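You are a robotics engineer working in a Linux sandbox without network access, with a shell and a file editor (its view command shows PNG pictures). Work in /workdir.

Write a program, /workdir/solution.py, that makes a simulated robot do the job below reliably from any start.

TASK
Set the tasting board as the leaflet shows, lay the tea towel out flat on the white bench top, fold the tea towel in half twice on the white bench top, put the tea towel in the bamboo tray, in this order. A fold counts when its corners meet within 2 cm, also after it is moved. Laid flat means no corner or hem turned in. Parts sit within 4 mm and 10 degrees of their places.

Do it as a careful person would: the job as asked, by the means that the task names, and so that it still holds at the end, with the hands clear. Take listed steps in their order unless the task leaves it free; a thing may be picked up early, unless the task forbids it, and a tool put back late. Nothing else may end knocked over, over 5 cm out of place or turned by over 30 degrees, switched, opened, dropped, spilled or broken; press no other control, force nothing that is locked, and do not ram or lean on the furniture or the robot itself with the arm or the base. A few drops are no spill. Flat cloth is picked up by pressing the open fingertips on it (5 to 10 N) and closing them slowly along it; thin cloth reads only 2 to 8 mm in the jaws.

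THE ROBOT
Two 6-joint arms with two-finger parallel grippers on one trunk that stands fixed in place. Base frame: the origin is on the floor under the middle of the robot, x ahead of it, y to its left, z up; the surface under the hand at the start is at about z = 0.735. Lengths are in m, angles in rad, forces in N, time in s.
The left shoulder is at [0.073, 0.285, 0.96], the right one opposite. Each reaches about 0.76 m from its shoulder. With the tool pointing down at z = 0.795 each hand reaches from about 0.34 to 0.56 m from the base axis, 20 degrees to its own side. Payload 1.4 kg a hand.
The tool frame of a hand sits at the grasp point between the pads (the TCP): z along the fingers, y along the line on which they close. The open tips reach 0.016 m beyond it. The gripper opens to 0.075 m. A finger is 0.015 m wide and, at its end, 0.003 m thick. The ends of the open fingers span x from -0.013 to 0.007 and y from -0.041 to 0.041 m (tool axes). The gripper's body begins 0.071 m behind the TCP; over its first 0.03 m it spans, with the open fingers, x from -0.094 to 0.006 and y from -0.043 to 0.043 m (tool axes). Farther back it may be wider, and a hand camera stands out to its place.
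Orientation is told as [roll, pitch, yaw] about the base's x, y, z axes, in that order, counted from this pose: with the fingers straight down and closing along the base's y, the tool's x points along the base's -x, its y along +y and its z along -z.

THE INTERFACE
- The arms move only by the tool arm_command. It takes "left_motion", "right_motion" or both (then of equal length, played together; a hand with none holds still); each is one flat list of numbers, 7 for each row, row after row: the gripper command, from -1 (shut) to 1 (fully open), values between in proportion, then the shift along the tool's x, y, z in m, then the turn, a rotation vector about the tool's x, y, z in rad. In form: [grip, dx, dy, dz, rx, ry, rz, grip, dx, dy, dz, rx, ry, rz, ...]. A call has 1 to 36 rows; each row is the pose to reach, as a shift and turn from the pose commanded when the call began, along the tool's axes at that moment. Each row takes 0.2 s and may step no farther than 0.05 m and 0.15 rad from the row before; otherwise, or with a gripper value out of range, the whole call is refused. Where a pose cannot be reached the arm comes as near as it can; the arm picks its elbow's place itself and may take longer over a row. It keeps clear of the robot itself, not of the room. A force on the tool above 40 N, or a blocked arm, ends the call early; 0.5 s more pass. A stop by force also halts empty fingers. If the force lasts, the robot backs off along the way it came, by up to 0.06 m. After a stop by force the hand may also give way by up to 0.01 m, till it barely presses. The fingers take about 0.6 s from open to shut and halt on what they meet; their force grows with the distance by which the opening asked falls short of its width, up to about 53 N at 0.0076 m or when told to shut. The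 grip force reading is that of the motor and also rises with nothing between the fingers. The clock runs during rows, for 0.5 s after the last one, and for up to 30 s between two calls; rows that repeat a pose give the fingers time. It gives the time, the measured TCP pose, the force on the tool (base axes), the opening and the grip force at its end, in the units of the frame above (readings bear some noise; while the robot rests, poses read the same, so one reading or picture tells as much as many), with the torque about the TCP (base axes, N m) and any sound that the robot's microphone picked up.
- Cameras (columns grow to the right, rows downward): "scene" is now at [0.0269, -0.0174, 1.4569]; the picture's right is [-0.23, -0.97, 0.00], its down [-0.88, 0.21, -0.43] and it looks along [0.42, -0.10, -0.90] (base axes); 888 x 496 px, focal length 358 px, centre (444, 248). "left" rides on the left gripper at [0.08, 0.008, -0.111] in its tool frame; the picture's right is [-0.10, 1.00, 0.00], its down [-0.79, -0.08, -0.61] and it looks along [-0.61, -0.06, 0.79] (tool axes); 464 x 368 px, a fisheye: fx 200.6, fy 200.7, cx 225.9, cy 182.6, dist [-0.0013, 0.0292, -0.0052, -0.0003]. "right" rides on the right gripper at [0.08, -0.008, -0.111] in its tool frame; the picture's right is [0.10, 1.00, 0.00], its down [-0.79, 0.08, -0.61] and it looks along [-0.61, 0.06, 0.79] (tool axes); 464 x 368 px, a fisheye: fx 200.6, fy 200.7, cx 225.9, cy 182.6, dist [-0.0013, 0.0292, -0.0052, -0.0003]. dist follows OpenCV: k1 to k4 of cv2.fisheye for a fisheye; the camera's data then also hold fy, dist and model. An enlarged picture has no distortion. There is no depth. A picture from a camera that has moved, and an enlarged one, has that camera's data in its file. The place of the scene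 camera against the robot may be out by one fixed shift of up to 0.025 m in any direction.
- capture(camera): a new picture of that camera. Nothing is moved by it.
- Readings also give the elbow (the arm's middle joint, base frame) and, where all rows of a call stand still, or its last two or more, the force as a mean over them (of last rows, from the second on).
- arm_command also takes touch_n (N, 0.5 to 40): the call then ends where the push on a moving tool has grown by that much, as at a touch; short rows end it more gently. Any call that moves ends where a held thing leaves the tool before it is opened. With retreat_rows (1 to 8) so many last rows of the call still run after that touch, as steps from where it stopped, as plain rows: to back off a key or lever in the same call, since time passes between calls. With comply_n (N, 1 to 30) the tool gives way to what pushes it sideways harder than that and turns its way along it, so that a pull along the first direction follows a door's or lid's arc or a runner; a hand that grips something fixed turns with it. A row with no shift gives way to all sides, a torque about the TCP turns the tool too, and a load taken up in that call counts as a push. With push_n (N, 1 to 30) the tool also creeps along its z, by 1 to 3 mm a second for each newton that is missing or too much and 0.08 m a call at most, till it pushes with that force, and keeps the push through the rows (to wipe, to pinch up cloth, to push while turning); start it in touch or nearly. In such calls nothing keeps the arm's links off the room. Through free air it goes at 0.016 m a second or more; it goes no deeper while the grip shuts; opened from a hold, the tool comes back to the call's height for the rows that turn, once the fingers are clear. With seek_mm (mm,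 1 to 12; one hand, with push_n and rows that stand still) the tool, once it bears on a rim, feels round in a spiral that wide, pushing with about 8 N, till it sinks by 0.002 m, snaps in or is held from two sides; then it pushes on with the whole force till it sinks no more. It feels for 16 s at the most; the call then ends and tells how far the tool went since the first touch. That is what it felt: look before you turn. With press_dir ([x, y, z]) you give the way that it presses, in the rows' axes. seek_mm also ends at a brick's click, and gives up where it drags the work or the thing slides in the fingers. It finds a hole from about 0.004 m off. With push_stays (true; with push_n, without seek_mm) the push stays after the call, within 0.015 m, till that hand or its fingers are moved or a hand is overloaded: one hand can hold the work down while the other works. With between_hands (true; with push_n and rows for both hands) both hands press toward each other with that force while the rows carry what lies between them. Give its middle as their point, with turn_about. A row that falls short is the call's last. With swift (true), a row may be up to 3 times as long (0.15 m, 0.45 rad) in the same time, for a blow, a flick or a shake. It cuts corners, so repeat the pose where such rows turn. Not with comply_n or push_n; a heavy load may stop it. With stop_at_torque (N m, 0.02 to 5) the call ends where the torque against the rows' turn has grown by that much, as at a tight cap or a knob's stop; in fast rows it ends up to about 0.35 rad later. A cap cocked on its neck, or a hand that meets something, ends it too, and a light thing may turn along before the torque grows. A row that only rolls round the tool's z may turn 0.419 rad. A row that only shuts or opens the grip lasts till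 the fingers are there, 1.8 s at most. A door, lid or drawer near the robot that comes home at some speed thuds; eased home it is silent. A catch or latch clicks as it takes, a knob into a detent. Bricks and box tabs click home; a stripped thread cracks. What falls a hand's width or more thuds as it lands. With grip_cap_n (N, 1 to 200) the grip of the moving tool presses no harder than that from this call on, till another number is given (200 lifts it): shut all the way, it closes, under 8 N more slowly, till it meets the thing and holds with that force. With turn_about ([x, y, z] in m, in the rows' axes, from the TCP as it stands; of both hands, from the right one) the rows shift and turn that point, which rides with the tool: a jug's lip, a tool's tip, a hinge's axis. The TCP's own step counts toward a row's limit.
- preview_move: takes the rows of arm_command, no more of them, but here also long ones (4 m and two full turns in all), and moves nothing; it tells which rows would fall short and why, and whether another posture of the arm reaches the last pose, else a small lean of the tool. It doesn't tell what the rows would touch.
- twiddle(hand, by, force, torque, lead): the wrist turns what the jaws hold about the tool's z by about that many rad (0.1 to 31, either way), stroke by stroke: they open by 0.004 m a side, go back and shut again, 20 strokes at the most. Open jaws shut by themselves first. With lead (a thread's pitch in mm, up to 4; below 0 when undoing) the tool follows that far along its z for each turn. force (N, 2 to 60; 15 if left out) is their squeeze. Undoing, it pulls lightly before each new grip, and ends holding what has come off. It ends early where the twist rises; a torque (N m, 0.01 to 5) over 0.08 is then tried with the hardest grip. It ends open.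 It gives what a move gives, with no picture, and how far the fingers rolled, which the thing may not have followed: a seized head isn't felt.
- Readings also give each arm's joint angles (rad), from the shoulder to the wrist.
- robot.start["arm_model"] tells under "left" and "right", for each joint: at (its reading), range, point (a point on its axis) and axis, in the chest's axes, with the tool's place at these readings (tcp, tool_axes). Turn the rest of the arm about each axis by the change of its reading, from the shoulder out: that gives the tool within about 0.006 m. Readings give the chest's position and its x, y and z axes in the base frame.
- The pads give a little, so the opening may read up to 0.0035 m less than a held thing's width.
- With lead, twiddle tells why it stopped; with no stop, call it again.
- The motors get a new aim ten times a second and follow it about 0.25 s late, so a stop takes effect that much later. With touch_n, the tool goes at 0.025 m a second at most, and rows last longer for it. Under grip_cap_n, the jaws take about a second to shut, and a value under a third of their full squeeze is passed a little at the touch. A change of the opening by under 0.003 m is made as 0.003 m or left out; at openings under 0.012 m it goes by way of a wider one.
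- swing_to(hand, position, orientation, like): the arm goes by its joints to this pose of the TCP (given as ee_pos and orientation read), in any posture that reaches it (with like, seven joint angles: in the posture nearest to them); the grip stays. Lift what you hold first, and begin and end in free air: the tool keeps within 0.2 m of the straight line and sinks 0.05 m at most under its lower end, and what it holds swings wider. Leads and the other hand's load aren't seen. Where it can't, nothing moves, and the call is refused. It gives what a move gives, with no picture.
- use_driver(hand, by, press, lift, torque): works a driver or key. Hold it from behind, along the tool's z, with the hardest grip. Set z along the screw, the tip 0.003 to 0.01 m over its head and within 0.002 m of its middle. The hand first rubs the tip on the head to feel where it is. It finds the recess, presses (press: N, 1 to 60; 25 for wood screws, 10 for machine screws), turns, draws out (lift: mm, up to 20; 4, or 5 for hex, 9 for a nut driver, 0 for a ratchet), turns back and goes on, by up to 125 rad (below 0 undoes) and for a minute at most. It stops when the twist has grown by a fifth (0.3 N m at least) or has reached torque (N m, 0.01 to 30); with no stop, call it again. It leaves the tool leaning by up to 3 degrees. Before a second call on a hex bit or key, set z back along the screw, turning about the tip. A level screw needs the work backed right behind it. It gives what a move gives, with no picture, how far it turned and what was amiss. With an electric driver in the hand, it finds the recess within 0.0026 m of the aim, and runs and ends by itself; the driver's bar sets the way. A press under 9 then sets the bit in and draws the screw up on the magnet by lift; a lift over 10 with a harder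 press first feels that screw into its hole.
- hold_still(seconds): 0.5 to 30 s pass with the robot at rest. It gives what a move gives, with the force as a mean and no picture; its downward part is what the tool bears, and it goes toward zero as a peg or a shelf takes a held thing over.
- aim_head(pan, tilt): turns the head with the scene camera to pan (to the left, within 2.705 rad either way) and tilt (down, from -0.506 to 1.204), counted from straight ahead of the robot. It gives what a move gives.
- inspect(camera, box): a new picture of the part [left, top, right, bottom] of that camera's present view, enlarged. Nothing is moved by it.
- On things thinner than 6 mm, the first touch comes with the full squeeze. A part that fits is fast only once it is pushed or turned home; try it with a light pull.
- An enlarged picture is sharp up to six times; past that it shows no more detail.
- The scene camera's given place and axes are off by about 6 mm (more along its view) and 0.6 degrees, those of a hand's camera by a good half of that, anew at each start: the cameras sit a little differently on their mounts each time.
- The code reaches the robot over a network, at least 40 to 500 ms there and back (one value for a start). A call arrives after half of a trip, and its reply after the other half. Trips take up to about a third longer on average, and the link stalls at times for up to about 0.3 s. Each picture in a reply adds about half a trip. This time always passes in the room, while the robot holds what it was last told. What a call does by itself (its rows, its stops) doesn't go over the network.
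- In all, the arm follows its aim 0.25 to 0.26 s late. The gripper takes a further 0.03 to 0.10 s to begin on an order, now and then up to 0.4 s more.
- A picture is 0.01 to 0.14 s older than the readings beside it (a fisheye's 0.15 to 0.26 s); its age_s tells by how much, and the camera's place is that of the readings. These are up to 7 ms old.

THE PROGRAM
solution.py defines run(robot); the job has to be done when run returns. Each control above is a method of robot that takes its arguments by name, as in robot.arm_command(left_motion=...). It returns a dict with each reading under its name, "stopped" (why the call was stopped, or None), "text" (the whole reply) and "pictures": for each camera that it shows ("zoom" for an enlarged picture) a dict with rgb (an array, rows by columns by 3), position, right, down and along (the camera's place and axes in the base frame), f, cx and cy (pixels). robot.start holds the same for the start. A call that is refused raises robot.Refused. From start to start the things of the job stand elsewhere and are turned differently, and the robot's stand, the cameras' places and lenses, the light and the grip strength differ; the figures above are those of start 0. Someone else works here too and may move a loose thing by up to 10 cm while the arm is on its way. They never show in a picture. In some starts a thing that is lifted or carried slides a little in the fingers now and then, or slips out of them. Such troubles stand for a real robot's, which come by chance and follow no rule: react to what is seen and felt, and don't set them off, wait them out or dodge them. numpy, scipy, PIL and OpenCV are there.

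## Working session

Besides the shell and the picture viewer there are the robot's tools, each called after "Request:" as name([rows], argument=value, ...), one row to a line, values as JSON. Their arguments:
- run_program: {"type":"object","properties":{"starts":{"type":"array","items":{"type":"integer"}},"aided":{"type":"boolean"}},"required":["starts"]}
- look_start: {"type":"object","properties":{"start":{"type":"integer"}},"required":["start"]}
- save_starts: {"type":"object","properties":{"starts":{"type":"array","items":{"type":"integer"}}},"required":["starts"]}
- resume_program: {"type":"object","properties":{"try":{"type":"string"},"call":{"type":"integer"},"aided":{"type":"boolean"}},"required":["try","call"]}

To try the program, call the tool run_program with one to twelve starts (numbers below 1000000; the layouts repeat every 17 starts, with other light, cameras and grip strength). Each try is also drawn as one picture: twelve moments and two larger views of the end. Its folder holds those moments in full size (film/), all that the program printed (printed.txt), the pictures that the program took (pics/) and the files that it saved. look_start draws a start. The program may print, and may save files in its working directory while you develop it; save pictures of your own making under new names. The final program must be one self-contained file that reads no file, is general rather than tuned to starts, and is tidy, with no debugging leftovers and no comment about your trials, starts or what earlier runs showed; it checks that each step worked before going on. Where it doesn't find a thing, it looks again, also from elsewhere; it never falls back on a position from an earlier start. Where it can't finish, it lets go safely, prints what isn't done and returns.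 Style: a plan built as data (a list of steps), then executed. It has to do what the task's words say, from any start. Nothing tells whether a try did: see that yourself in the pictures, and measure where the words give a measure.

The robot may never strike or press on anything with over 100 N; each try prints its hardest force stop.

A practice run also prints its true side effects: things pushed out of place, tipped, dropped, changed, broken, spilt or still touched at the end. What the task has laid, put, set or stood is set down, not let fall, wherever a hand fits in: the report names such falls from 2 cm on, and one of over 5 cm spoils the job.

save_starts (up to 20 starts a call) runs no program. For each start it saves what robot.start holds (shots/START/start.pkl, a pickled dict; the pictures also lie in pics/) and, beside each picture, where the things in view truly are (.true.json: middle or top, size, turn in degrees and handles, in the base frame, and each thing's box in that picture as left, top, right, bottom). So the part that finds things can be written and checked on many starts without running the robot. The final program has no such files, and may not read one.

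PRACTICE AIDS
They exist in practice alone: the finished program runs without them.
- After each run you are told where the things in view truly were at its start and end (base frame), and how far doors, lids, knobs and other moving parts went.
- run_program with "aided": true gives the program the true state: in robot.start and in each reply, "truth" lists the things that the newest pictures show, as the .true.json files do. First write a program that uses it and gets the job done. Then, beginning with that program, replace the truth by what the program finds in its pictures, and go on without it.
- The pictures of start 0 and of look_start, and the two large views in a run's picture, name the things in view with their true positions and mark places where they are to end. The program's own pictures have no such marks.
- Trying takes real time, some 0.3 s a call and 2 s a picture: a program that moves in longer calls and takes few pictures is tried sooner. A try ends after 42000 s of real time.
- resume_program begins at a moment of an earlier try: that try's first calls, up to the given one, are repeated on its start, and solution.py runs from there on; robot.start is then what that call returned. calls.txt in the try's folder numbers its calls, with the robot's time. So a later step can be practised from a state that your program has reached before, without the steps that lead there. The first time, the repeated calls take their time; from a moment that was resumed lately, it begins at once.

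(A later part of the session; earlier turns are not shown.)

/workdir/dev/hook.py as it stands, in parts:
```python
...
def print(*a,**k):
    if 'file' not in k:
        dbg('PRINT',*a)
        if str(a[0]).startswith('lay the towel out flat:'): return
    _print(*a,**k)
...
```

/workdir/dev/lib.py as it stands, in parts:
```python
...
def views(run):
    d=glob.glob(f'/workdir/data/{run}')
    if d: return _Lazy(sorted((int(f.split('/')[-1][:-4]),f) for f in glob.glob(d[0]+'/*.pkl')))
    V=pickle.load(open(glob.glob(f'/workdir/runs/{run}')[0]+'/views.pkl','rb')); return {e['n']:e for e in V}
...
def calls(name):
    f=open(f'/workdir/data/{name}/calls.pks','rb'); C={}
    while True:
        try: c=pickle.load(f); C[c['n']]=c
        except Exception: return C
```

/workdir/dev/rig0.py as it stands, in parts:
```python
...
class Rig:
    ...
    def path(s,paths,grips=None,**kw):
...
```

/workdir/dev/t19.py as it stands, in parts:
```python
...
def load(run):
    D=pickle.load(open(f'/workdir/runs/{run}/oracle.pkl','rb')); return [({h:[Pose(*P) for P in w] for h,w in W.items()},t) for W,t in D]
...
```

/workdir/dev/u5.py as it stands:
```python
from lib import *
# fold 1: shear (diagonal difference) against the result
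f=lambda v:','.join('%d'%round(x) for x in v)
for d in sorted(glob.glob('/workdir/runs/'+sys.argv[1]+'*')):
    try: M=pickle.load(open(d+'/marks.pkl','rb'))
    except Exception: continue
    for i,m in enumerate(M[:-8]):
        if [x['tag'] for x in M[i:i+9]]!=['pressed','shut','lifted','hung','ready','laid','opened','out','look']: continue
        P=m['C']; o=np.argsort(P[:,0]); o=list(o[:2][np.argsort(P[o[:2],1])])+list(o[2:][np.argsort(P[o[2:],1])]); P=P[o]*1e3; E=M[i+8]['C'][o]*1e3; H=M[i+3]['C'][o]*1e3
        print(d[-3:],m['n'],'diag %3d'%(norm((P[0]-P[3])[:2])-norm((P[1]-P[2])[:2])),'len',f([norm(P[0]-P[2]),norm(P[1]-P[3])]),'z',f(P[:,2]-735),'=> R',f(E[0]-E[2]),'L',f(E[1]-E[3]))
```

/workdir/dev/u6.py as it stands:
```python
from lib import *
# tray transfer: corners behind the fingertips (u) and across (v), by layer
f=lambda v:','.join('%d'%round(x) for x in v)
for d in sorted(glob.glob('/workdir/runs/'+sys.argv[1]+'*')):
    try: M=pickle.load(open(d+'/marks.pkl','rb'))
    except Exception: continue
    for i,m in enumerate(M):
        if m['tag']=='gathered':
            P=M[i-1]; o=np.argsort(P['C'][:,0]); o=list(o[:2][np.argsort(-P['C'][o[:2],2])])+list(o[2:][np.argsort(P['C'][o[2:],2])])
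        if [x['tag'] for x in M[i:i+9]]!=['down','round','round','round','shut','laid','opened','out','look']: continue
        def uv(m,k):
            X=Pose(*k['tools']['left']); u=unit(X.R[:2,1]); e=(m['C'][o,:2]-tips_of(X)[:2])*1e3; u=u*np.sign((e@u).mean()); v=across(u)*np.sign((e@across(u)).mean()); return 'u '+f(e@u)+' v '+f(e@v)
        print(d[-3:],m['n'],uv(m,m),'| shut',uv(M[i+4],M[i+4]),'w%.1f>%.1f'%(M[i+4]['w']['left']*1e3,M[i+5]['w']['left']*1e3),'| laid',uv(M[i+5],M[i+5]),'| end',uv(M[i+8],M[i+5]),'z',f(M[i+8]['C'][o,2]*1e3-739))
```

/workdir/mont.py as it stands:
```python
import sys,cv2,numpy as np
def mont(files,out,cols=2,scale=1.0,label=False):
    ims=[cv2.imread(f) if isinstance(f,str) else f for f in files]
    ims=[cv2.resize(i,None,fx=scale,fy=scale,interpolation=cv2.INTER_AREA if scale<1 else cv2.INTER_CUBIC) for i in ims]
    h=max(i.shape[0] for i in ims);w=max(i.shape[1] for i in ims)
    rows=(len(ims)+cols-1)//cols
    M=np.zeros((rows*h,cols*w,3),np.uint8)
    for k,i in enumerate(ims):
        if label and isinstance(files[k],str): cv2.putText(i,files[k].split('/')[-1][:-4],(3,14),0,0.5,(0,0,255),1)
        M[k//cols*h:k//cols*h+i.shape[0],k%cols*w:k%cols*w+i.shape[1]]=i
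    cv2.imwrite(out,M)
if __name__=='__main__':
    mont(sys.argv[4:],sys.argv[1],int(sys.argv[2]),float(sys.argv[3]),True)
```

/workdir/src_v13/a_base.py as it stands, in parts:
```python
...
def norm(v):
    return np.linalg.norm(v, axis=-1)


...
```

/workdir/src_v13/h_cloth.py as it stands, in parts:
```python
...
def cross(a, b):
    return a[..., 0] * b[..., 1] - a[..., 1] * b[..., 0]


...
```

```bash
cd /workdir/dev; cat > k1.py <<'EOF'
import pickle,glob,sys,numpy as np
sys.path.insert(0,'/workdir/dev')
from lib import *
np.set_printoptions(precision=2,suppress=True,linewidth=200)
for f in sorted(glob.glob('/workdir/runs/065_*/rock.pkl')):
    R=pickle.load(open(f,'rb')); print(f[14:27])
    keys=[]
    for r in R:
        if (r['h'],r['tag']) not in keys: keys.append((r['h'],r['tag']))
    for k in keys:
        rs=[r for r in R if (r['h'],r['tag'])==k]
        out=[]
        for r in rs:
            p,Rm=r['pose']; y=Rm[:,1]; ax=np.cross(y,[0,0,1]); ax/=np.linalg.norm(ax)
            tip=p+Rm@[0.0065*np.clip(-4*Rm[2,0],-1,1),0,0.016]
            F=np.array(r['F']); M=np.array(r['M']); Mt=M+np.cross(p-tip,F)
            out.append((r['x'],y[2],(tip[2]-0.735)*1e3,F[2],Mt@ax))
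        if k[1].endswith('F'):
            print('   F',' '.join(f"{x}:{z:.1f}/{t*1e3:.0f}/{F:.0f}" for x,t,z,F,m in out))
        else:
            print(' ',k[0][0],k[1],' '.join(f"{t*1e3:.0f}:{z:.1f}/{m*100:.0f}" for x,t,z,F,m in out))
EOF
python3 k1.py 2>&1 | head -60; sed -n 1,40p lib.py
```

```text
065_start238/
  l bench0 -5:6.1/-26 47:8.1/-31 29:8.0/-23 -8:7.4/-9 -29:7.7/33 -64:8.7/45 -47:8.6/14 -12:7.4/9 14:7.9/-27 58:8.2/-25 -69:8.8/41 -7:7.5/-15
   F 3:7.9/-5/3 8:7.5/-5/8 16:6.6/-5/14 22:5.3/-5/21 8:7.1/-6/11
  l bench1 -8:8.0/63 55:10.7/-31 25:9.7/-11 -9:9.4/29 -45:10.2/29 -85:11.2/40 -43:11.0/14 -9:10.0/12 21:10.3/-21 55:10.8/-30 -80:11.4/35 -7:10.1/9
   F 3:10.9/-5/1 8:10.0/1/4 16:7.6/-5/17 22:5.3/-11/24 8:9.0/-7/16
  r bench0 7:4.3/26 75:6.2/-32 41:5.8/-18 8:4.6/-14 -22:5.3/36 -53:6.1/41 -32:5.8/9 4:5.1/4 32:5.2/-21 76:6.1/-43 -61:6.4/31 9:4.6/-2
   F 3:5.2/8/6 8:4.7/7/8 16:4.1/7/18 22:3.7/8/23 8:4.7/9/7
  l cloth -7:0.8/21 47:2.4/-27 22:1.0/-10 -6:0.9/22 -31:1.6/33 -66:2.5/27 -38:2.9/9 2:2.3/4 18:2.1/-18 56:2.7/-25 -68:2.6/23 -5:2.0/17
   F 3:4.1/-2/2 8:2.1/-3/4 16:-2.9/-1/17 22:-8.4/-3/24 8:0.2/3/10
  r cloth 14:1.0/-25 84:2.9/-27 56:1.9/-11 14:1.1/-9 -18:1.2/26 -42:2.1/33 -21:2.0/13 12:1.3/-22 42:2.3/-30 85:3.1/-28 -48:2.1/29 8:1.5/-26
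   F 3:2.1/14/2 8:1.4/11/7 16:0.7/11/16 22:-0.8/6/22 8:1.7/13/8
065_start241/
  l bench0 -7:5.8/-34 58:7.7/-31 35:8.2/-10 -4:6.8/-7 -34:6.5/27 -70:7.1/45 -43:6.9/25 -14:6.2/-20 16:7.1/-35 60:7.9/-29 -75:7.8/24 -14:6.4/-17
   F 3:6.7/-12/4 8:6.2/-11/9 16:5.9/-12/16 22:5.5/-11/23 8:6.4/-11/9
  l bench1 -7:2.8/2 63:4.8/-27 27:4.0/-9 -11:3.0/30 -45:4.2/36 -82:5.4/36 -45:4.5/11 -7:3.3/-17 24:3.8/-21 66:4.7/-25 -81:5.0/43 -5:3.5/-20
   F 3:3.8/-13/4 8:3.2/-7/12 16:2.3/-11/21 22:-1.9/-21/27 8:3.0/-11/18
  r bench0 9:5.5/6 76:6.9/-30 49:7.2/-16 18:6.2/-9 -7:6.7/39 -44:7.7/50 -21:7.5/16 12:6.5/-9 44:6.7/-17 81:7.2/-25 -44:7.9/38 12:6.5/-12
   F 3:6.7/9/3 8:6.2/9/6 16:5.7/9/14 22:4.9/11/22 8:6.3/9/8
  r bench1 10:2.7/-37 94:4.9/-37 51:4.8/-13 8:4.0/-8 -21:4.3/25 -58:5.3/42 -26:4.2/15 10:3.2/-29 51:4.1/-31 87:5.0/-34 -58:5.4/30 10:3.4/-28
   F 3:4.1/13/5 8:3.7/10/7 16:2.3/12/16 22:-0.2/19/25 8:3.4/18/12
  l cloth 7:1.1/24 83:2.5/-26 49:1.5/-3 9:1.0/28 -29:1.9/26 -56:4.6/34 4:8.4/22 18:2.3/-9 47:2.2/-29 84:2.6/-31 -69:-0.9/21 60:10.5/-18
   F 3:4.1/-2/0 8:1.0/7/10 16:-0.9/4/16 22:-3.3/-6/23 8:1.1/17/8
  r cloth 20:0.5/-10 88:1.5/-19 59:1.9/-8 17:1.5/9 -2:1.6/25 -34:2.3/36 -16:1.5/12 25:0.6/-20 51:0.6/-29 85:1.7/-17 -35:2.5/36 27:0.8/-7
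   F 3:2.1/22/4 8:1.1/20/7 16:-2.0/25/15 22:-10.1/32/25 8:-0.1/17/12
065_start243/
  l bench0 -8:3.8/-27 57:5.9/-24 30:5.5/-12 -8:4.7/-12 -39:4.5/26 -70:4.9/42 -46:5.2/10 -17:4.3/-19 23:4.9/-28 58:5.7/-35 -72:5.3/46 -15:4.6/-12
   F 3:5.0/-13/2 8:4.7/-10/5 16:4.1/-10/13 22:3.6/-10/20 8:4.6/-10/7
  l bench1 -3:3.5/24 68:5.9/-33 30:5.2/-7 -4:4.4/16 -40:5.1/30 -74:6.0/31 -34:5.7/14 2:4.9/-20 35:5.5/-27 66:6.1/-21 -80:6.2/34 -5:4.7/23
   F 3:5.1/-3/6 8:4.7/-5/6 16:3.0/-7/17 22:0.2/-15/26 8:4.1/-7/18
  r bench0 4:4.1/-7 70:5.6/-39 44:5.5/-18 4:5.3/-20 -10:5.2/28 -50:6.3/34 -30:6.4/10 4:5.4/-10 31:5.6/-34 68:5.8/-20 -57:6.5/38 2:5.9/8
   F 3:6.1/3/4 8:5.0/6/7 16:3.3/4/16 22:2.0/5/22 8:4.7/3/9
  r bench1 13:7.7/-28 95:9.8/-23 54:10.7/-4 16:10.5/-0 -18:11.3/35 -54:12.3/32 -18:10.6/7 18:9.5/-17 48:9.8/-21 94:10.0/-17 -49:12.1/38 19:9.6/-8
   F 3:10.5/11/7 8:9.4/13/9 16:6.7/21/17 22:2.4/34/26 8:8.6/16/16
  l cloth -20:1.0/18 46:2.3/-30 12:2.4/-13 -23:2.2/19 -49:2.7/29 -92:3.8/32 -61:2.3/11 -17:1.2/-2 6:1.5/-28 40:2.9/-17 -88:3.8/29 -20:1.6/5
   F 3:2.5/-22/5 8:1.8/-21/8 16:-0.1/-19/17 22:-2.7/-12/23 8:1.2/-20/9
  r cloth 23:0.7/24 95:1.4/-20 55:2.0/-1 31:1.6/29 5:2.9/33 -30:4.0/32 -7:2.7/11 38:1.2/15 66:0.9/-24 97:1.1/-29 -29:4.0/40 36:1.2/14
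   F 3:2.9/33/5 8:1.3/34/11 16:-2.4/50/16 22:-7.5/60/25 8:-0.0/44/15
065_start244/
  l bench0 -3:5.3/-6 58:7.4/-26 28:6.8/-20 -3:6.4/-19 -32:6.4/27 -68:7.4/25 -44:7.5/12 -7:6.5/5 16:6.5/-25 58:7.3/-30 -70:7.3/26 -11:6.4/8
   F 3:6.9/-5/2 8:6.4/-4/7 16:5.1/-2/16 22:4.9/-3/20 8:6.2/-3/8
  l bench1 -1:6.4/47 69:8.5/-27 35:7.6/-11 2:7.1/23 -34:7.9/31 -72:8.4/33 -42:8.4/10 5:7.6/10 28:7.8/-23 71:8.6/-34 -77:8.6/22 3:7.5/21
   F 3:8.2/-1/1 8:7.5/2/4 16:5.8/-5/15 22:3.8/-9/24 8:6.8/-1/17
  r bench0 -1:1.6/1 71:4.0/-29 36:4.0/-13 1:2.6/-9 -23:3.1/22 -68:3.5/26 -43:3.9/13 -6:2.7/12 21:2.8/-35 65:3.9/-40 -64:3.5/31 -5:3.0/5
   F 3:3.0/1/4 8:2.9/-1/8 16:1.9/-3/14 22:1.1/1/20 8:2.9/-3/8
  r bench1 7:3.9/-56 89:6.6/-45 51:6.6/-18 8:5.7/-6 -17:6.0/25 -65:6.9/30 -23:6.1/5 8:5.5/-21 50:6.3/-30 78:7.0/-27 -59:7.0/25 9:5.3/-23
   F 3:6.0/10/8 8:5.2/8/11 16:3.4/11/21 22:-1.2/23/26 8:4.9/9/21
  l cloth -34:1.1/-8 32:3.2/-26 -0:3.7/-3 -40:3.1/8 -68:3.4/23 -108:3.8/25 -75:2.7/-1 -46:2.3/-10 -11:2.7/-22 30:3.4/-29 -108:4.1/25 -36:2.4/-14
   F 3:4.6/-41/3 8:2.9/-34/7 16:-0.1/-34/16 22:-2.8/-32/24 8:1.9/-37/12
  r cloth 12:1.0/16 87:1.2/-31 51:1.7/9 18:2.0/35 -19:2.9/31 -60:3.8/30 -23:2.5/17 17:1.4/5 52:0.8/-21 91:1.6/-29 -63:4.2/36 20:1.5/5
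   F 3:3.1/16/4 8:1.6/19/8 16:-1.3/21/18 22:-4.6/37/23 8:0.9/27/10
065_start247/
  l bench0 -12:8.2/-25 52:10.4/-29 24:9.9/-21 -14:8.9/4 -33:9.0/32 -75:9.9/36 -51:9.8/6 -15:8.9/12 10:9.5/-39 54:10.8/-30 -82:10.0/28 -13:8.6/10
   F 3:9.0/-12/2 8:8.7/-12/8 16:8.6/-12/17 22:8.2/-12/22 8:8.8/-12/10
  l bench1 2:1.0/28 70:2.4/-32 36:1.5/-11 2:1.0/25 -39:2.2/35 -77:3.3/36 -40:2.5/15 3:1.2/16 31:1.4/-25 68:2.3/-25 -74:3.3/42 1:1.1/14
   F 3:1.3/-1/5 8:1.0/1/8 16:0.4/2/19 22:-0.9/-3/26 8:1.1/1/15
  r bench0 13:3.5/25 73:5.0/-39 47:4.8/-13 18:4.9/18 -15:5.2/23 -56:6.3/29 -25:6.1/5 10:4.5/8 35:4.3/-30 72:5.0/-40 -54:5.8/23 12:5.0/4
   F 3:5.0/12/4 8:4.6/17/8 16:3.4/17/15 22:2.4/20/21 8:4.2/20/9
  r bench1 18:6.3/8 89:8.9/-27 48:9.4/-11 16:8.8/25 -9:9.2/33 -53:10.4/29 -24:9.4/10 17:8.5/12 51:8.5/-25 88:9.1/-31 -44:10.4/32 19:8.2/7
   F 3:8.7/18/8 8:8.1/20/9 16:5.9/28/17 22:2.9/34/25 8:7.3/21/19
  l cloth -18:1.0/-9 53:3.6/-34 16:2.5/-27 -25:1.8/16 -64:1.2/25 -100:1.5/20 -60:1.0/3 -24:0.8/-5 10:1.5/-28 49:2.8/-33 -106:1.8/25 -22:0.6/-1
import glob as _g
def dbg(*a): print('   #',*[np.round(x,4) if isinstance(x,(float,np.ndarray,np.floating)) else x for x in a])
for _f in sorted(_g.glob('/workdir/src/*.py')):
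    exec(compile(open(_f).read(),_f,'exec'))
import pickle,sys,glob
sys.path.insert(0,'/workdir')
from mont import mont
np.set_printoptions(precision=4,suppress=True,linewidth=170)
def bgr(v): return np.clip(v.rgb[...,::-1]*200,0,255).astype(np.uint8).copy()
def dots(im,uv,c=(0,0,255),r=1):
    for p in np.asarray(uv).reshape(-1,2):
        if np.all(np.abs(p)<5000): cv2.circle(im,(int(round(p[0]*16)),int(round(p[1]*16))),int(r*16),c,-1,cv2.LINE_AA,4)
    return im
def tr(e,name): return [t for t in e['truth'] if t['name']==name and 'centre' in t]
class _Lazy(dict):
    def __getitem__(s,k): return pickle.load(open(dict.__getitem__(s,k),'rb'))
    def items(s): return ((k,s[k]) for k in s)
def views(run):
    d=glob.glob(f'/workdir/data/{run}')
    if d: return _Lazy(sorted((int(f.split('/')[-1][:-4]),f) for f in glob.glob(d[0]+'/*.pkl')))
    V=pickle.load(open(glob.glob(f'/workdir/runs/{run}')[0]+'/views.pkl','rb')); return {e['n']:e for e in V}
def view_of(e):
    p=dict(e['pic']); p['rgb']=cv2.imdecode(p['rgb'],-1); v=View(p,e['white']); v.pose=Pose(*e['pose']); return v
def calls(name):
    f=open(f'/workdir/data/{name}/calls.pks','rb'); C={}
    while True:
        try: c=pickle.load(f); C[c['n']]=c
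        except Exception: return C
```

```bash
cd /workdir; cat dev/hook.py
```

```text
import time as _time, pickle as _pickle, traceback as _tb
np.set_printoptions(precision=3,suppress=True,linewidth=200)
_log=open('dbg.txt','w'); _S=dict(n=0,rig=None,t0=_time.time())
import os as _os
_D='/workdir/data/'+_os.path.basename(_os.getcwd()); _os.makedirs(_D,exist_ok=True); _cf=open(_D+'/calls.pks','wb')
def _towel():
    t=[x for x in _S.get('truth') or [] if x['name']=='tea towel' and 'own_corners' in x]; return t[0] if t else None
def dbg(*a):
    if a and isinstance(a[0],str) and a[0]=='TRUE':
        t=_towel(); r=_S['rig']
        if not t: return
        C=np.array(t['own_corners']); _S.setdefault('marks',[]).append(dict(n=_S['n'],tag=a[1],C=C,open=t.get('lies_open'),top=t['top_z'],tools={h:tuple(r.pose(h)) for h in SIDES},w={h:r.width(h) for h in SIDES}))
        a=a+(t.get('lies_open'),t['top_z'],(C*1000).round().astype(int).tolist(),*[(h[0],(tips_of(r.pose(h))*1000).round().astype(int).tolist(),round(r.width(h)*1000,1)) for h in SIDES if r.pose(h).p[0]>0.1])
    r=_S['rig']; t=r.state.get('clock',0) if r else 0
    print(f"{_S['n']:4d} {t:6.1f}",*[np.round(x,4) if isinstance(x,(float,np.ndarray,np.floating)) else x for x in a],file=_log,flush=True)
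_call=Rig.call
def _c(self,tool,**k):
    _S['rig']=self; r=_call(self,tool,**k); _S['n']+=1
    if _S['n']==1: _S['t0']=_time.time()
    if tool=='arm_command':
        _pickle.dump(dict(n=_S['n'],k=k,aim={h:tuple(self.aim[h]) for h in SIDES},st={a:b for a,b in r.items() if a not in('pictures','truth')}),_cf); _cf.flush()
        if r['stopped'] or 'out of reach' in r['text']: dbg('STOP',(r['stopped'] or '')[:80],*[(h[0],self.pose(h).p.round(3).tolist(),r[h+'_contact_force']) for h in SIDES],'gap %.3f'%arms_gap({h:self.reading(h) for h in SIDES},hand_balls(0.03)))
    if r.get('truth') is not None: _S['truth']=r['truth']
    return r
Rig.call=_c
_view=Rig.view
def _v(self,camera,picture,white=None):
    v=_view(self,camera,picture,white)
    _pickle.dump(dict(n=_S['n'],cam=camera,pic={k:(cv2.imencode('.png',x)[1] if k=='rgb' else x) for k,x in picture.items()},white=v.white,pose=tuple(v.pose),truth=_S.get('truth'),tools={h:tuple(self.pose(h)) for h in SIDES},state={k:x for k,x in self.state.items() if k not in('pictures','text','truth','arm_model')}),open(f"{_D}/{_S['n']}.pkl",'wb'))
    return v
Rig.view=_v
_print=print
def print(*a,**k):
    if 'file' not in k:
        dbg('PRINT',*a)
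        if str(a[0]).startswith('lay the towel out flat:'): return
    _print(*a,**k)
_run=run
def run(robot):
    try: globals().get('main',_run)(robot)
    except Exception:
        dbg(_tb.format_exc()); _print(_tb.format_exc()[-600:])
    finally:
        _pickle.dump(_S.get('marks',[]),open('marks.pkl','wb')); _print('real',int(_time.time()-_S['t0']),'clock',_S['rig'].state.get('clock'),'calls',_S['n'])
```

```bash
cd /workdir/dev; cat u4.py; python3 u4.py 064; python3 - <<'EOF'
from lib import *
C=calls('064_start243')
c=C[max(C)]
print(c.keys()); 
for k in sorted(C)[::-1]:
    if C[k].get('towel'): print(C[k]['towel']); break
EOF
```

```text
from lib import *
# fold-2 pinch analysis: corners along (u) and across (v) relative to the loose-side tips
f=lambda v:','.join('%d'%round(x) for x in v)
for d in sorted(glob.glob('/workdir/runs/'+sys.argv[1]+'*')):
    try: M=pickle.load(open(d+'/marks.pkl','rb'))
    except Exception: continue
    for i,m in enumerate(M):
        if m['tag']!='gathered' or len(M)<i+9 or M[i+2]['tag']!='lifted' or M[i+8]['tag']!='look': continue
        P=M[i-1]; h=max(SIDES,key=lambda h:P['w'][h]); T={k:tips_of(Pose(*P['tools'][k])) for k in SIDES}; v=unit((T[h]-T[OTHER[h]])[:2]); u=across(v)*np.sign(across(v)[0])
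        o=np.argsort(P['C'][:,:2]@u); o=list(o[:2][np.argsort(-P['C'][o[:2],2])])+list(o[2:][np.argsort(P['C'][o[2:],2])])
        U=lambda m:(m['C'][o,:2]-tips_of(Pose(*m['tools'][h]))[:2])@u*1e3
        Vv=lambda m:(m['C'][o,:2]-tips_of(Pose(*m['tools'][h]))[:2])@v*1e3
        E=M[i+8]['C'][o]; L=M[i+5]; v2=unit((L['tools'][h][0]-L['tools'][OTHER[h]][0])[:2]); u2=across(v2)*np.sign(across(v2)[0]); e=(E-E.mean(0))*1e3
        dh=[(M[i+1]['tools'][k][0]-P['tools'][k][0])[:2]@u*1e3 for k in(h,OTHER[h])]
        print(d[-3:],m['n'],'u',f(U(P)),'v',f(Vv(P)),'| shut',f(U(M[i+1])),'v',f(Vv(M[i+1])),'hand',f(dh),'w%.1f,%.1f'%(M[i+1]['w'][h]*1e3,M[i+1]['w'][OTHER[h]]*1e3),'| hung v',f(Vv(M[i+3])),'| end u',f(e[:,:2]@u2),'v',f(e[:,:2]@v2),'z',f(E[:,2]*1e3-735))
240 760 u -131,-150,140,147 v -4,1,10,9 | shut -99,-115,106,111 v 13,26,31,30 hand 1,3 w3.9,4.3 | hung v -3,10,6,6 | end u -20,6,7,7 v -11,3,4,3 z 1,1,2,8
241 731 u -147,-142,146,144 v 14,14,9,14 | shut -114,-111,112,90 v 29,28,27,34 hand 3,1 w3.5,3.4 | hung v 7,8,5,13 | end u 0,4,8,-11 v -6,-1,1,6 z 1,3,10,12
241 2005 u -142,-147,142,147 v 9,10,10,11 | shut -107,-114,111,114 v 30,34,31,32 hand 1,0 w3.8,2.2 | hung v 8,24,7,3 | end u -10,2,5,3 v 5,8,-5,-8 z 1,2,5,9
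241 3115 u -146,-143,146,149 v 6,7,13,11 | shut -110,-105,114,116 v 32,31,31,28 hand -1,1 w4.5,2.2 | hung v 12,-1,6,5 | end u -2,-1,3,-1 v 9,-4,-1,-4 z 3,1,5,21
242 1122 u -147,-130,138,126 v 21,5,27,21 | shut -112,-101,97,82 v 44,26,54,45 hand 1,3 w4.3,2.7 | hung v 37,14,20,33 | end u -1,6,14,-19 v 6,-11,4,1 z 1,11,21,22
243 1260 u -133,-149,142,149 v 8,12,8,4 | shut -101,-116,108,112 v 23,31,32,28 hand -1,0 w3.6,2.2 | hung v 6,15,3,1 | end u -21,-2,12,11 v -1,5,-3,-1 z 5,5,2,9
243 2328 u -155,-146,138,135 v 2,6,18,18 | shut -119,-116,106,102 v 19,21,37,37 hand -2,3 w4.3,4.0 | hung v 12,8,10,10 | end u -3,6,5,-8 v 3,-5,-1,2 z 6,1,1,9
244 577 u -143,-143,147,146 v 16,19,24,25 | shut -113,-114,116,115 v 31,34,39,40 hand 0,1 w6.1,3.9 | hung v 16,16,11,20 | end u -18,4,10,4 v 3,-3,-3,3 z 1,1,1,1
244 1236 u -150,-137,152,131 v 8,19,23,14 | shut -113,-111,109,91 v 34,36,53,40 hand 3,3 w3.6,3.2 | hung v 26,25,35,34 | end u 4,11,6,-21 v -2,-7,8,0 z 3,4,7,24
244 1811 u -147,-145,147,134 v 14,12,23,18 | shut -114,-113,115,104 v 38,35,42,33 hand 1,0 w4.5,3.7 | hung v 28,18,26,18 | end u -5,6,4,-5 v 6,-2,3,-6 z 1,4,6,25
244 2765 u -148,-140,141,136 v 18,20,32,32 | shut -113,-111,108,102 v 37,36,51,49 hand 0,2 w3.7,3.7 | hung v 28,24,27,27 | end u -5,2,4,-1 v 3,-1,2,-3 z 1,1,5,11
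245 1076 u -161,-160,125,130 v 14,14,16,15 | shut -128,-127,89,99 v 29,29,35,37 hand 0,2 w4.2,4.2 | hung v 15,14,20,22 | end u -17,4,16,-3 v 9,7,2,-18 z 10,6,5,5
245 2834 u -160,-161,112,126 v -1,7,17,18 | shut -130,-131,79,92 v 16,26,30,33 hand 2,2 w3.5,3.8 | hung v -1,16,10,14 | end u -7,4,1,3 v -23,7,7,8 z 1,9,10,11
247 619 u -163,-148,133,145 v 12,9,11,-2 | shut -119,-121,93,111 v 41,29,36,23 hand 2,0 w4.0,3.0 | hung v 29,10,34,-7 | end u -10,4,-16,22 v 9,-6,13,-16 z 1,2,1,6
248 525 u -134,-145,147,152 v 10,16,13,16 | shut -97,-105,118,120 v 41,49,30,31 hand 2,-2 w4.0,4.2 | hung v 8,9,21,25 | end u -9,10,6,-8 v -16,-19,15,21 z 1,1,1,2
248 994 u -137,-134,148,141 v 17,12,25,20 | shut -101,-99,116,83 v 39,35,40,39 hand -1,-2 w4.8,3.0 | hung v 23,17,21,16 | end u -4,4,8,-8 v 2,-3,3,-2 z 1,3,6,20
248 1780 u -143,-142,149,139 v 10,8,20,15 | shut -101,-107,118,107 v 38,34,36,30 hand 0,1 w4.2,4.0 | hung v 27,8,24,21 | end u -8,12,6,-10 v 8,-10,3,-1 z 2,2,6,18
249 1512 u -144,-141,149,134 v 15,16,15,9 | shut -109,-106,113,100 v 34,36,40,31 hand 0,2 w4.6,3.3 | hung v 13,11,12,4 | end u -2,5,4,-7 v 5,2,3,-10 z 3,3,9,24
249 2225 u -139,-144,145,150 v 10,12,20,19 | shut -100,-105,104,109 v 37,41,44,44 hand 2,2 w4.3,2.4 | hung v 25,33,26,24 | end u -7,1,4,3 v 2,3,-3,-3 z 5,7,6,12
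249 2749 u -139,-142,142,146 v 14,21,20,19 | shut -111,-114,107,111 v 25,32,34,34 hand 0,3 w4.6,1.9 | hung v 12,24,-4,-2 | end u -10,5,5,0 v 10,13,-13,-10 z 1,1,12,19
249 3453 u -128,-144,146,155 v 12,16,20,14 | shut -101,-121,114,118 v 21,24,35,34 hand 2,4 w3.5,3.9 | hung v 12,4,14,18 | end u -6,14,-4,-4 v -1,-8,4,5 z 4,5,2,6
dict_keys(['n', 'k', 'aim', 'st'])
```

```bash
cd /workdir/dev; python3 - <<'EOF'
from lib import *
V=views('064_start240')
ks=list(V.keys())
for k in (ks[0],ks[len(ks)//2],ks[-3]):
    e=V[k]; print(k,[t for t in (e['truth'] or []) if t['name']=='tea towel'])
EOF
ls /workdir/runs/064_start240; cat /workdir/runs/064_start240/printed.txt | tail -20; python3 u5.py 064 | head -40; python3 u6.py 064 | head -30
```

```text
3 [{'name': 'tea towel', 'centre': [0.494, 0.007, 0.749], 'corners': [[0.567, -0.096, 0.744], [0.49, 0.129, 0.736], [0.449, 0.125, 0.745], [0.495, -0.101, 0.755]], 'top_z': 0.778, 'own_corners': [[0.49, 0.129, 0.736], [0.442, 0.027, 0.736], [0.551, -0.079, 0.736], [0.539, 0.075, 0.736]], 'lies_open': 0.31}]
1479 [{'name': 'tea towel', 'centre': [0.428, -0.021, 0.744], 'corners': [[0.565, -0.12, 0.745], [0.499, 0.076, 0.751], [0.329, 0.081, 0.75], [0.322, -0.099, 0.748]], 'top_z': 0.768, 'own_corners': [[0.547, -0.138, 0.736], [0.468, 0.083, 0.737], [0.306, 0.021, 0.748], [0.337, -0.1, 0.739]], 'lies_open': 0.47}]
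3064 [{'name': 'tea towel', 'centre': [0.428, -0.014, 0.739], 'corners': [[0.52, -0.154, 0.759], [0.513, 0.131, 0.745], [0.299, 0.129, 0.745], [0.321, -0.159, 0.744]], 'top_z': 0.76, 'own_corners': [[0.472, -0.162, 0.739], [0.47, 0.121, 0.747], [0.299, 0.129, 0.745], [0.321, -0.146, 0.75]], 'lies_open': 0.73}]
calls.txt
dbg.txt
film
film.png
marks.pkl
pics
printed.txt
solution.py
put the teapot in its place: the teapot doesn't go into its place
spread  0.97 [ 1 13  1  1] n624 t1337
fold_on  0.53 [ 7 23] n671 t1484
fold_ag  0.26 [29 30 31] n781 t1837
check_t  0.25 [6 7 8] n842 t1998
time up in lay the towel out flat 45
real 10093 clock 5231.9 calls 3066
238 3163 diag  -8 len 280,280 z 10,5,10,14 => R 10,8,-22 L 8,2,-15
239 1222 diag  10 len 279,276 z 6,11,11,5 => R 4,-15,-12 L -10,-15,-2
239 2682 diag   4 len 288,280 z 5,1,1,3 => R 3,-4,-2 L 12,-5,-1
240 652 diag -23 len 289,277 z 1,1,1,13 => R -1,7,-2 L 3,19,-13
241 623 diag  -1 len 295,293 z 1,1,1,6 => R -1,5,-1 L -5,1,-1
241 1584 diag   0 len 290,279 z 1,5,1,4 => R -2,-6,-1 L 8,-4,-15
241 1851 diag  14 len 283,284 z 1,9,1,5 => R 1,-4,-2 L 1,-7,-7
241 2993 diag  14 len 279,285 z 6,1,1,9 => R -1,-2,0 L 0,-3,-15
242 967 diag -20 len 291,287 z 9,7,9,11 => R -18,18,-4 L 5,11,-13
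242 2449 diag -14 len 281,286 z 1,5,6,6 => R -1,0,-11 L 3,8,-2
243 1161 diag  29 len 284,271 z 5,1,3,12 => R 5,-15,-3 L 5,-7,-14
243 2213 diag -14 len 284,292 z 1,4,1,1 => R -3,11,0 L 0,2,-3
244 474 diag   0 len 287,278 z 2,2,1,2 => R -1,-1,-1 L 2,-1,-4
244 1137 diag  20 len 286,292 z 1,6,14,1 => R 12,-19,-19 L 14,-10,0
244 1712 diag  22 len 278,282 z 6,8,12,1 => R 7,-12,-20 L -2,-3,-2
244 2657 diag  16 len 281,284 z 2,1,1,6 => R 0,-6,-6 L 1,-8,-6
245 976 diag   3 len 294,295 z 3,2,1,7 => R -2,-6,0 L -1,0,-7
245 2721 diag -21 len 284,280 z 2,5,1,17 => R -1,13,0 L 8,1,-17
247 520 diag   8 len 281,288 z 1,1,1,1 => R -14,-13,0 L -3,-15,0
248 426 diag  19 len 289,288 z 1,3,9,1 => R 5,-11,-20 L -4,-5,-1
248 889 diag  -6 len 293,285 z 8,1,15,7 => R -5,3,-12 L 4,8,-11
248 1668 diag -21 len 274,288 z 6,4,1,11 => R -2,1,-1 L 5,9,-12
248 2858 diag -23 len 280,282 z 11,6,1,8 => R -7,6,-1 L 6,7,-14
249 1411 diag -15 len 293,277 z 1,1,1,9 => R 0,3,-1 L 7,13,-15
249 2123 diag  12 len 289,289 z 6,11,1,1 => R 3,-5,-2 L 1,-6,-6
249 2648 diag  13 len 286,284 z 1,2,6,8 => R 6,-3,-13 L 1,-5,-11
249 3349 diag  19 len 286,288 z 4,10,1,1 => R 3,-16,-2 L 6,-8,-5
240 826 u 136,161,162,162 v 48,59,60,59 | shut u 116,142,142,141 v 51,63,63,62 w5.5>5.5 | laid u 123,128,127,126 v 76,73,73,73 | end u 123,128,126,125 v 77,73,74,74 z 1,2,4,8
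241 795 u 149,154,159,142 v 62,65,66,77 | shut u 133,139,138,118 v 64,68,66,73 w3.8>2.2 | laid u 139,141,138,121 v 45,45,40,53 | end u 145,146,143,127 v 43,43,38,53 z 1,3,14,13
241 2071 u 146,160,153,151 v 76,78,65,65 | shut u 113,126,119,113 v 81,84,69,67 w2.9>2.9 | laid u 122,137,125,120 v 49,48,32,34 | end u 125,140,127,121 v 48,47,31,35 z 1,3,6,10
243 1351 u 111,129,141,141 v 77,79,68,71 | shut u 87,105,119,138 v 78,81,72,66 w2.5>2.5 | laid u 92,115,130,147 v 44,34,31,26 | end u 96,118,133,150 v 44,33,30,25 z 2,1,1,4
243 2392 u 143,151,150,138 v 84,76,79,84 | shut u 130,138,137,116 v 80,70,75,82 w1.8>1.8 | laid u 141,142,141,114 v 56,50,52,66 | end u 141,143,142,115 v 56,49,52,67 z 4,3,5,8
244 641 u 127,148,154,151 v 64,53,53,59 | shut u 100,120,125,121 v 65,55,55,60 w3.7>3.6 | laid u 84,101,102,102 v 92,90,89,91 | end u 83,101,102,103 v 93,90,89,90 z 1,1,2,3
244 1302 u 153,158,156,129 v 51,44,59,59 | shut u 128,134,131,102 v 58,51,65,63 w8.3>8.4 | laid u 111,118,114,82 v 95,89,103,93 | end u 46,53,50,18 v 75,70,83,72 z 3,5,9,25
244 1877 u 137,147,146,135 v 76,67,71,63 | shut u 131,140,140,128 v 76,67,71,63 w4.0>4.0 | laid u 124,130,129,120 v 92,85,89,78 | end u 124,130,129,120 v 92,85,89,78 z 1,5,7,21
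244 2831 u 138,145,147,142 v 78,73,76,71 | shut u 114,121,123,117 v 76,71,74,70 w3.4>3.4 | laid u 102,106,107,102 v 100,96,99,93 | end u 102,106,107,102 v 100,96,99,93 z 1,2,5,9
245 2898 u 141,160,157,160 v 24,49,49,50 | shut u 120,137,134,136 v 23,49,49,48 w3.8>3.8 | laid u 137,136,131,133 v 46,46,47,47 | end u 137,137,132,134 v 46,46,47,47 z 1,7,7,9
248 1058 u 150,156,162,145 v 69,63,66,65 | shut u 136,141,147,130 v 68,62,65,63 w5.0>4.8 | laid u 151,153,157,142 v 16,8,12,13 | end u 153,155,160,145 v 16,8,11,12 z 1,3,8,19
248 1844 u 142,159,155,136 v 82,62,76,76 | shut u 114,134,128,107 v 90,71,83,75 w4.0>3.6 | laid u 135,151,148,123 v 46,23,37,37 | end u 135,151,149,123 v 46,23,37,37 z 1,4,8,22
249 1576 u 151,157,156,142 v 64,61,61,50 | shut u 135,141,141,115 v 69,66,64,49 w3.7>3.7 | laid u 139,143,143,114 v 59,55,50,37 | end u 139,143,144,118 v 59,55,50,40 z 3,4,9,25
249 2289 u 143,152,151,151 v 71,72,66,66 | shut u 116,123,124,124 v 73,74,68,67 w3.3>3.3 | laid u 124,127,127,128 v 53,54,48,48 | end u 125,128,128,128 v 53,54,48,48 z 4,6,7,13
249 3521 u 149,168,153,153 v 59,48,63,64 | shut u 130,148,134,133 v 62,50,66,66 w3.2>3.3 | laid u 138,149,136,135 v 42,30,47,49 | end u 138,149,137,135 v 42,30,47,49 z 1,8,1,6
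```

```bash
cd /workdir/dev; cat u1.py; cat > k2.py <<'EOF'
from lib import *
rows=[]
for d in sorted(glob.glob('/workdir/runs/06[1-4]*')):
    try: M=pickle.load(open(d+'/marks.pkl','rb'))
    except Exception: continue
    for i,m in enumerate(M[:-4]):
        if m['tag']!='ready' or M[i+1]['tag']!='laid': continue
        if M[i+3]['tag']=='out': continue
        j=max(k for k in range(i) if M[k]['tag']=='look'); B=M[j]
        if (B['open'] or 0)<0.8 or (M[i+1]['open'] or 0)<0.7: continue
        C=m['C']; lo=np.argsort(C[:,2])[:2]
        if (lo%2).sum()!=1: continue
        s=lo[lo%2==1][0]; t=lo[lo%2==0][0]
        L=M[i+1]['C']; way=np.sign(M[i+1]['tools']['left'][0][0]-m['tools']['left'][0][0])
        rows.append((way,(C[s,2]-C[t,2])*1e3,B['C'][s,2]*1e3-735,L[s,2]*1e3-735,B['C'][t,2]*1e3-735,L[t,2]*1e3-735,norm(B['C'][s]-B['C'][t])*1e3,norm(C[s]-C[t])*1e3,norm(L[s]-L[t])*1e3))
R=np.array(rows); print(len(R))
for way in (-1,1):
    r=R[(R[:,0]==way)&(R[:,2]<4)&(R[:,6]>284)]; r=r[np.argsort(r[:,1])]
    print(way,len(r)); print(' '.join(f"{x[1]:.0f}:{x[3]:.0f}/{x[5]:.0f}({x[8]-x[6]:.0f})" for x in r))
EOF
python3 k2.py
```

```text
from lib import *
from t16 import cloth_of
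# builds u1_RUN.pkl: per start, marks with (for looks) outline, depth of the true corners inside the outline, camera offset
out={}
for d in sorted(glob.glob('/workdir/runs/'+sys.argv[1]+'*')):
    name=d.split('/')[-1]
    try: M=pickle.load(open(d+'/marks.pkl','rb')); V=views(name)
    except Exception as x: print(name,x); continue
    L=[m for m in M if m['tag']=='look' and m['n'] in V]; offs=[]
    if len(L)<3: continue
    for m in L:
        try: c=cloth_of(view_of(V[m['n']]))
        except Exception: continue
        m['line']=c.line.astype(np.float32); m['eye']=c.eye; m['corners']=[(q.point,q.trust) for q in c.corners()]
        for p,t in m['corners']:
            j=np.argmin(norm(m['C'][:,:2]-p))
            if t>0.45 and norm(m['C'][j,:2]-p)<0.025 and m['C'][j,2]<0.738: offs.append([*p,*(m['C'][j,:2]-p)])
    if len(offs)<6: continue
    O=np.array(offs); A=np.c_[np.ones(len(O)),O[:,:2]-O[:,:2].mean(0)]; w=np.ones(len(O))
    for _ in range(5):
        B=np.linalg.lstsq(np.r_[A*w[:,None],0.3*np.eye(3)[1:]],np.r_[O[:,2:]*w[:,None],np.zeros((2,2))],rcond=None)[0]; w=1/np.sqrt(1+(norm(A@B-O[:,2:])/0.003)**2)
    for m in M:
        m['S']=m['C'].copy(); m['S'][:,:2]-=np.c_[np.ones(4),m['C'][:,:2]-O[:,:2].mean(0)]@B
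        if 'line' in m:
            P=m['eye']+(m['S']-m['eye'])*((0.736-m['eye'][2])/(m['S'][:,2:]-m['eye'][2]))
            m['in']=np.array([cv2.pointPolygonTest(m['line']*1000,(float(p[0]*1000),float(p[1]*1000)),True) for p in P])
    out[name]=M; print(name,len(L),(B[0]*1e3).round(),np.median(norm(A@B-O[:,2:])*1e3).round(1),end='; '); del V
pickle.dump(out,open(f'u1_{sys.argv[1]}.pkl','wb'))
179
-1 5
-9:2/16(-3) -5:1/1(1) 0:11/1(-3) 11:12/14(-0) 20:1/1(7)
1 29
-38:7/1(3) -26:1/1(2) -19:2/6(1) -17:1/1(3) -16:7/1(4) -14:3/6(4) -10:6/1(6) -10:11/1(3) -7:2/1(1) -6:10/1(2) -5:10/2(6) -2:8/1(2) -2:1/1(1) -1:1/1(1) 0:1/1(2) 0:6/1(4) 0:1/1(1) 1:11/5(0) 1:7/1(3) 6:1/3(7) 6:14/5(-0) 8:1/6(2) 8:4/1(2) 10:7/7(3) 12:8/1(2) 12:9/2(4) 14:13/5(-0) 17:11/4(1) 21:4/1(-1)
```

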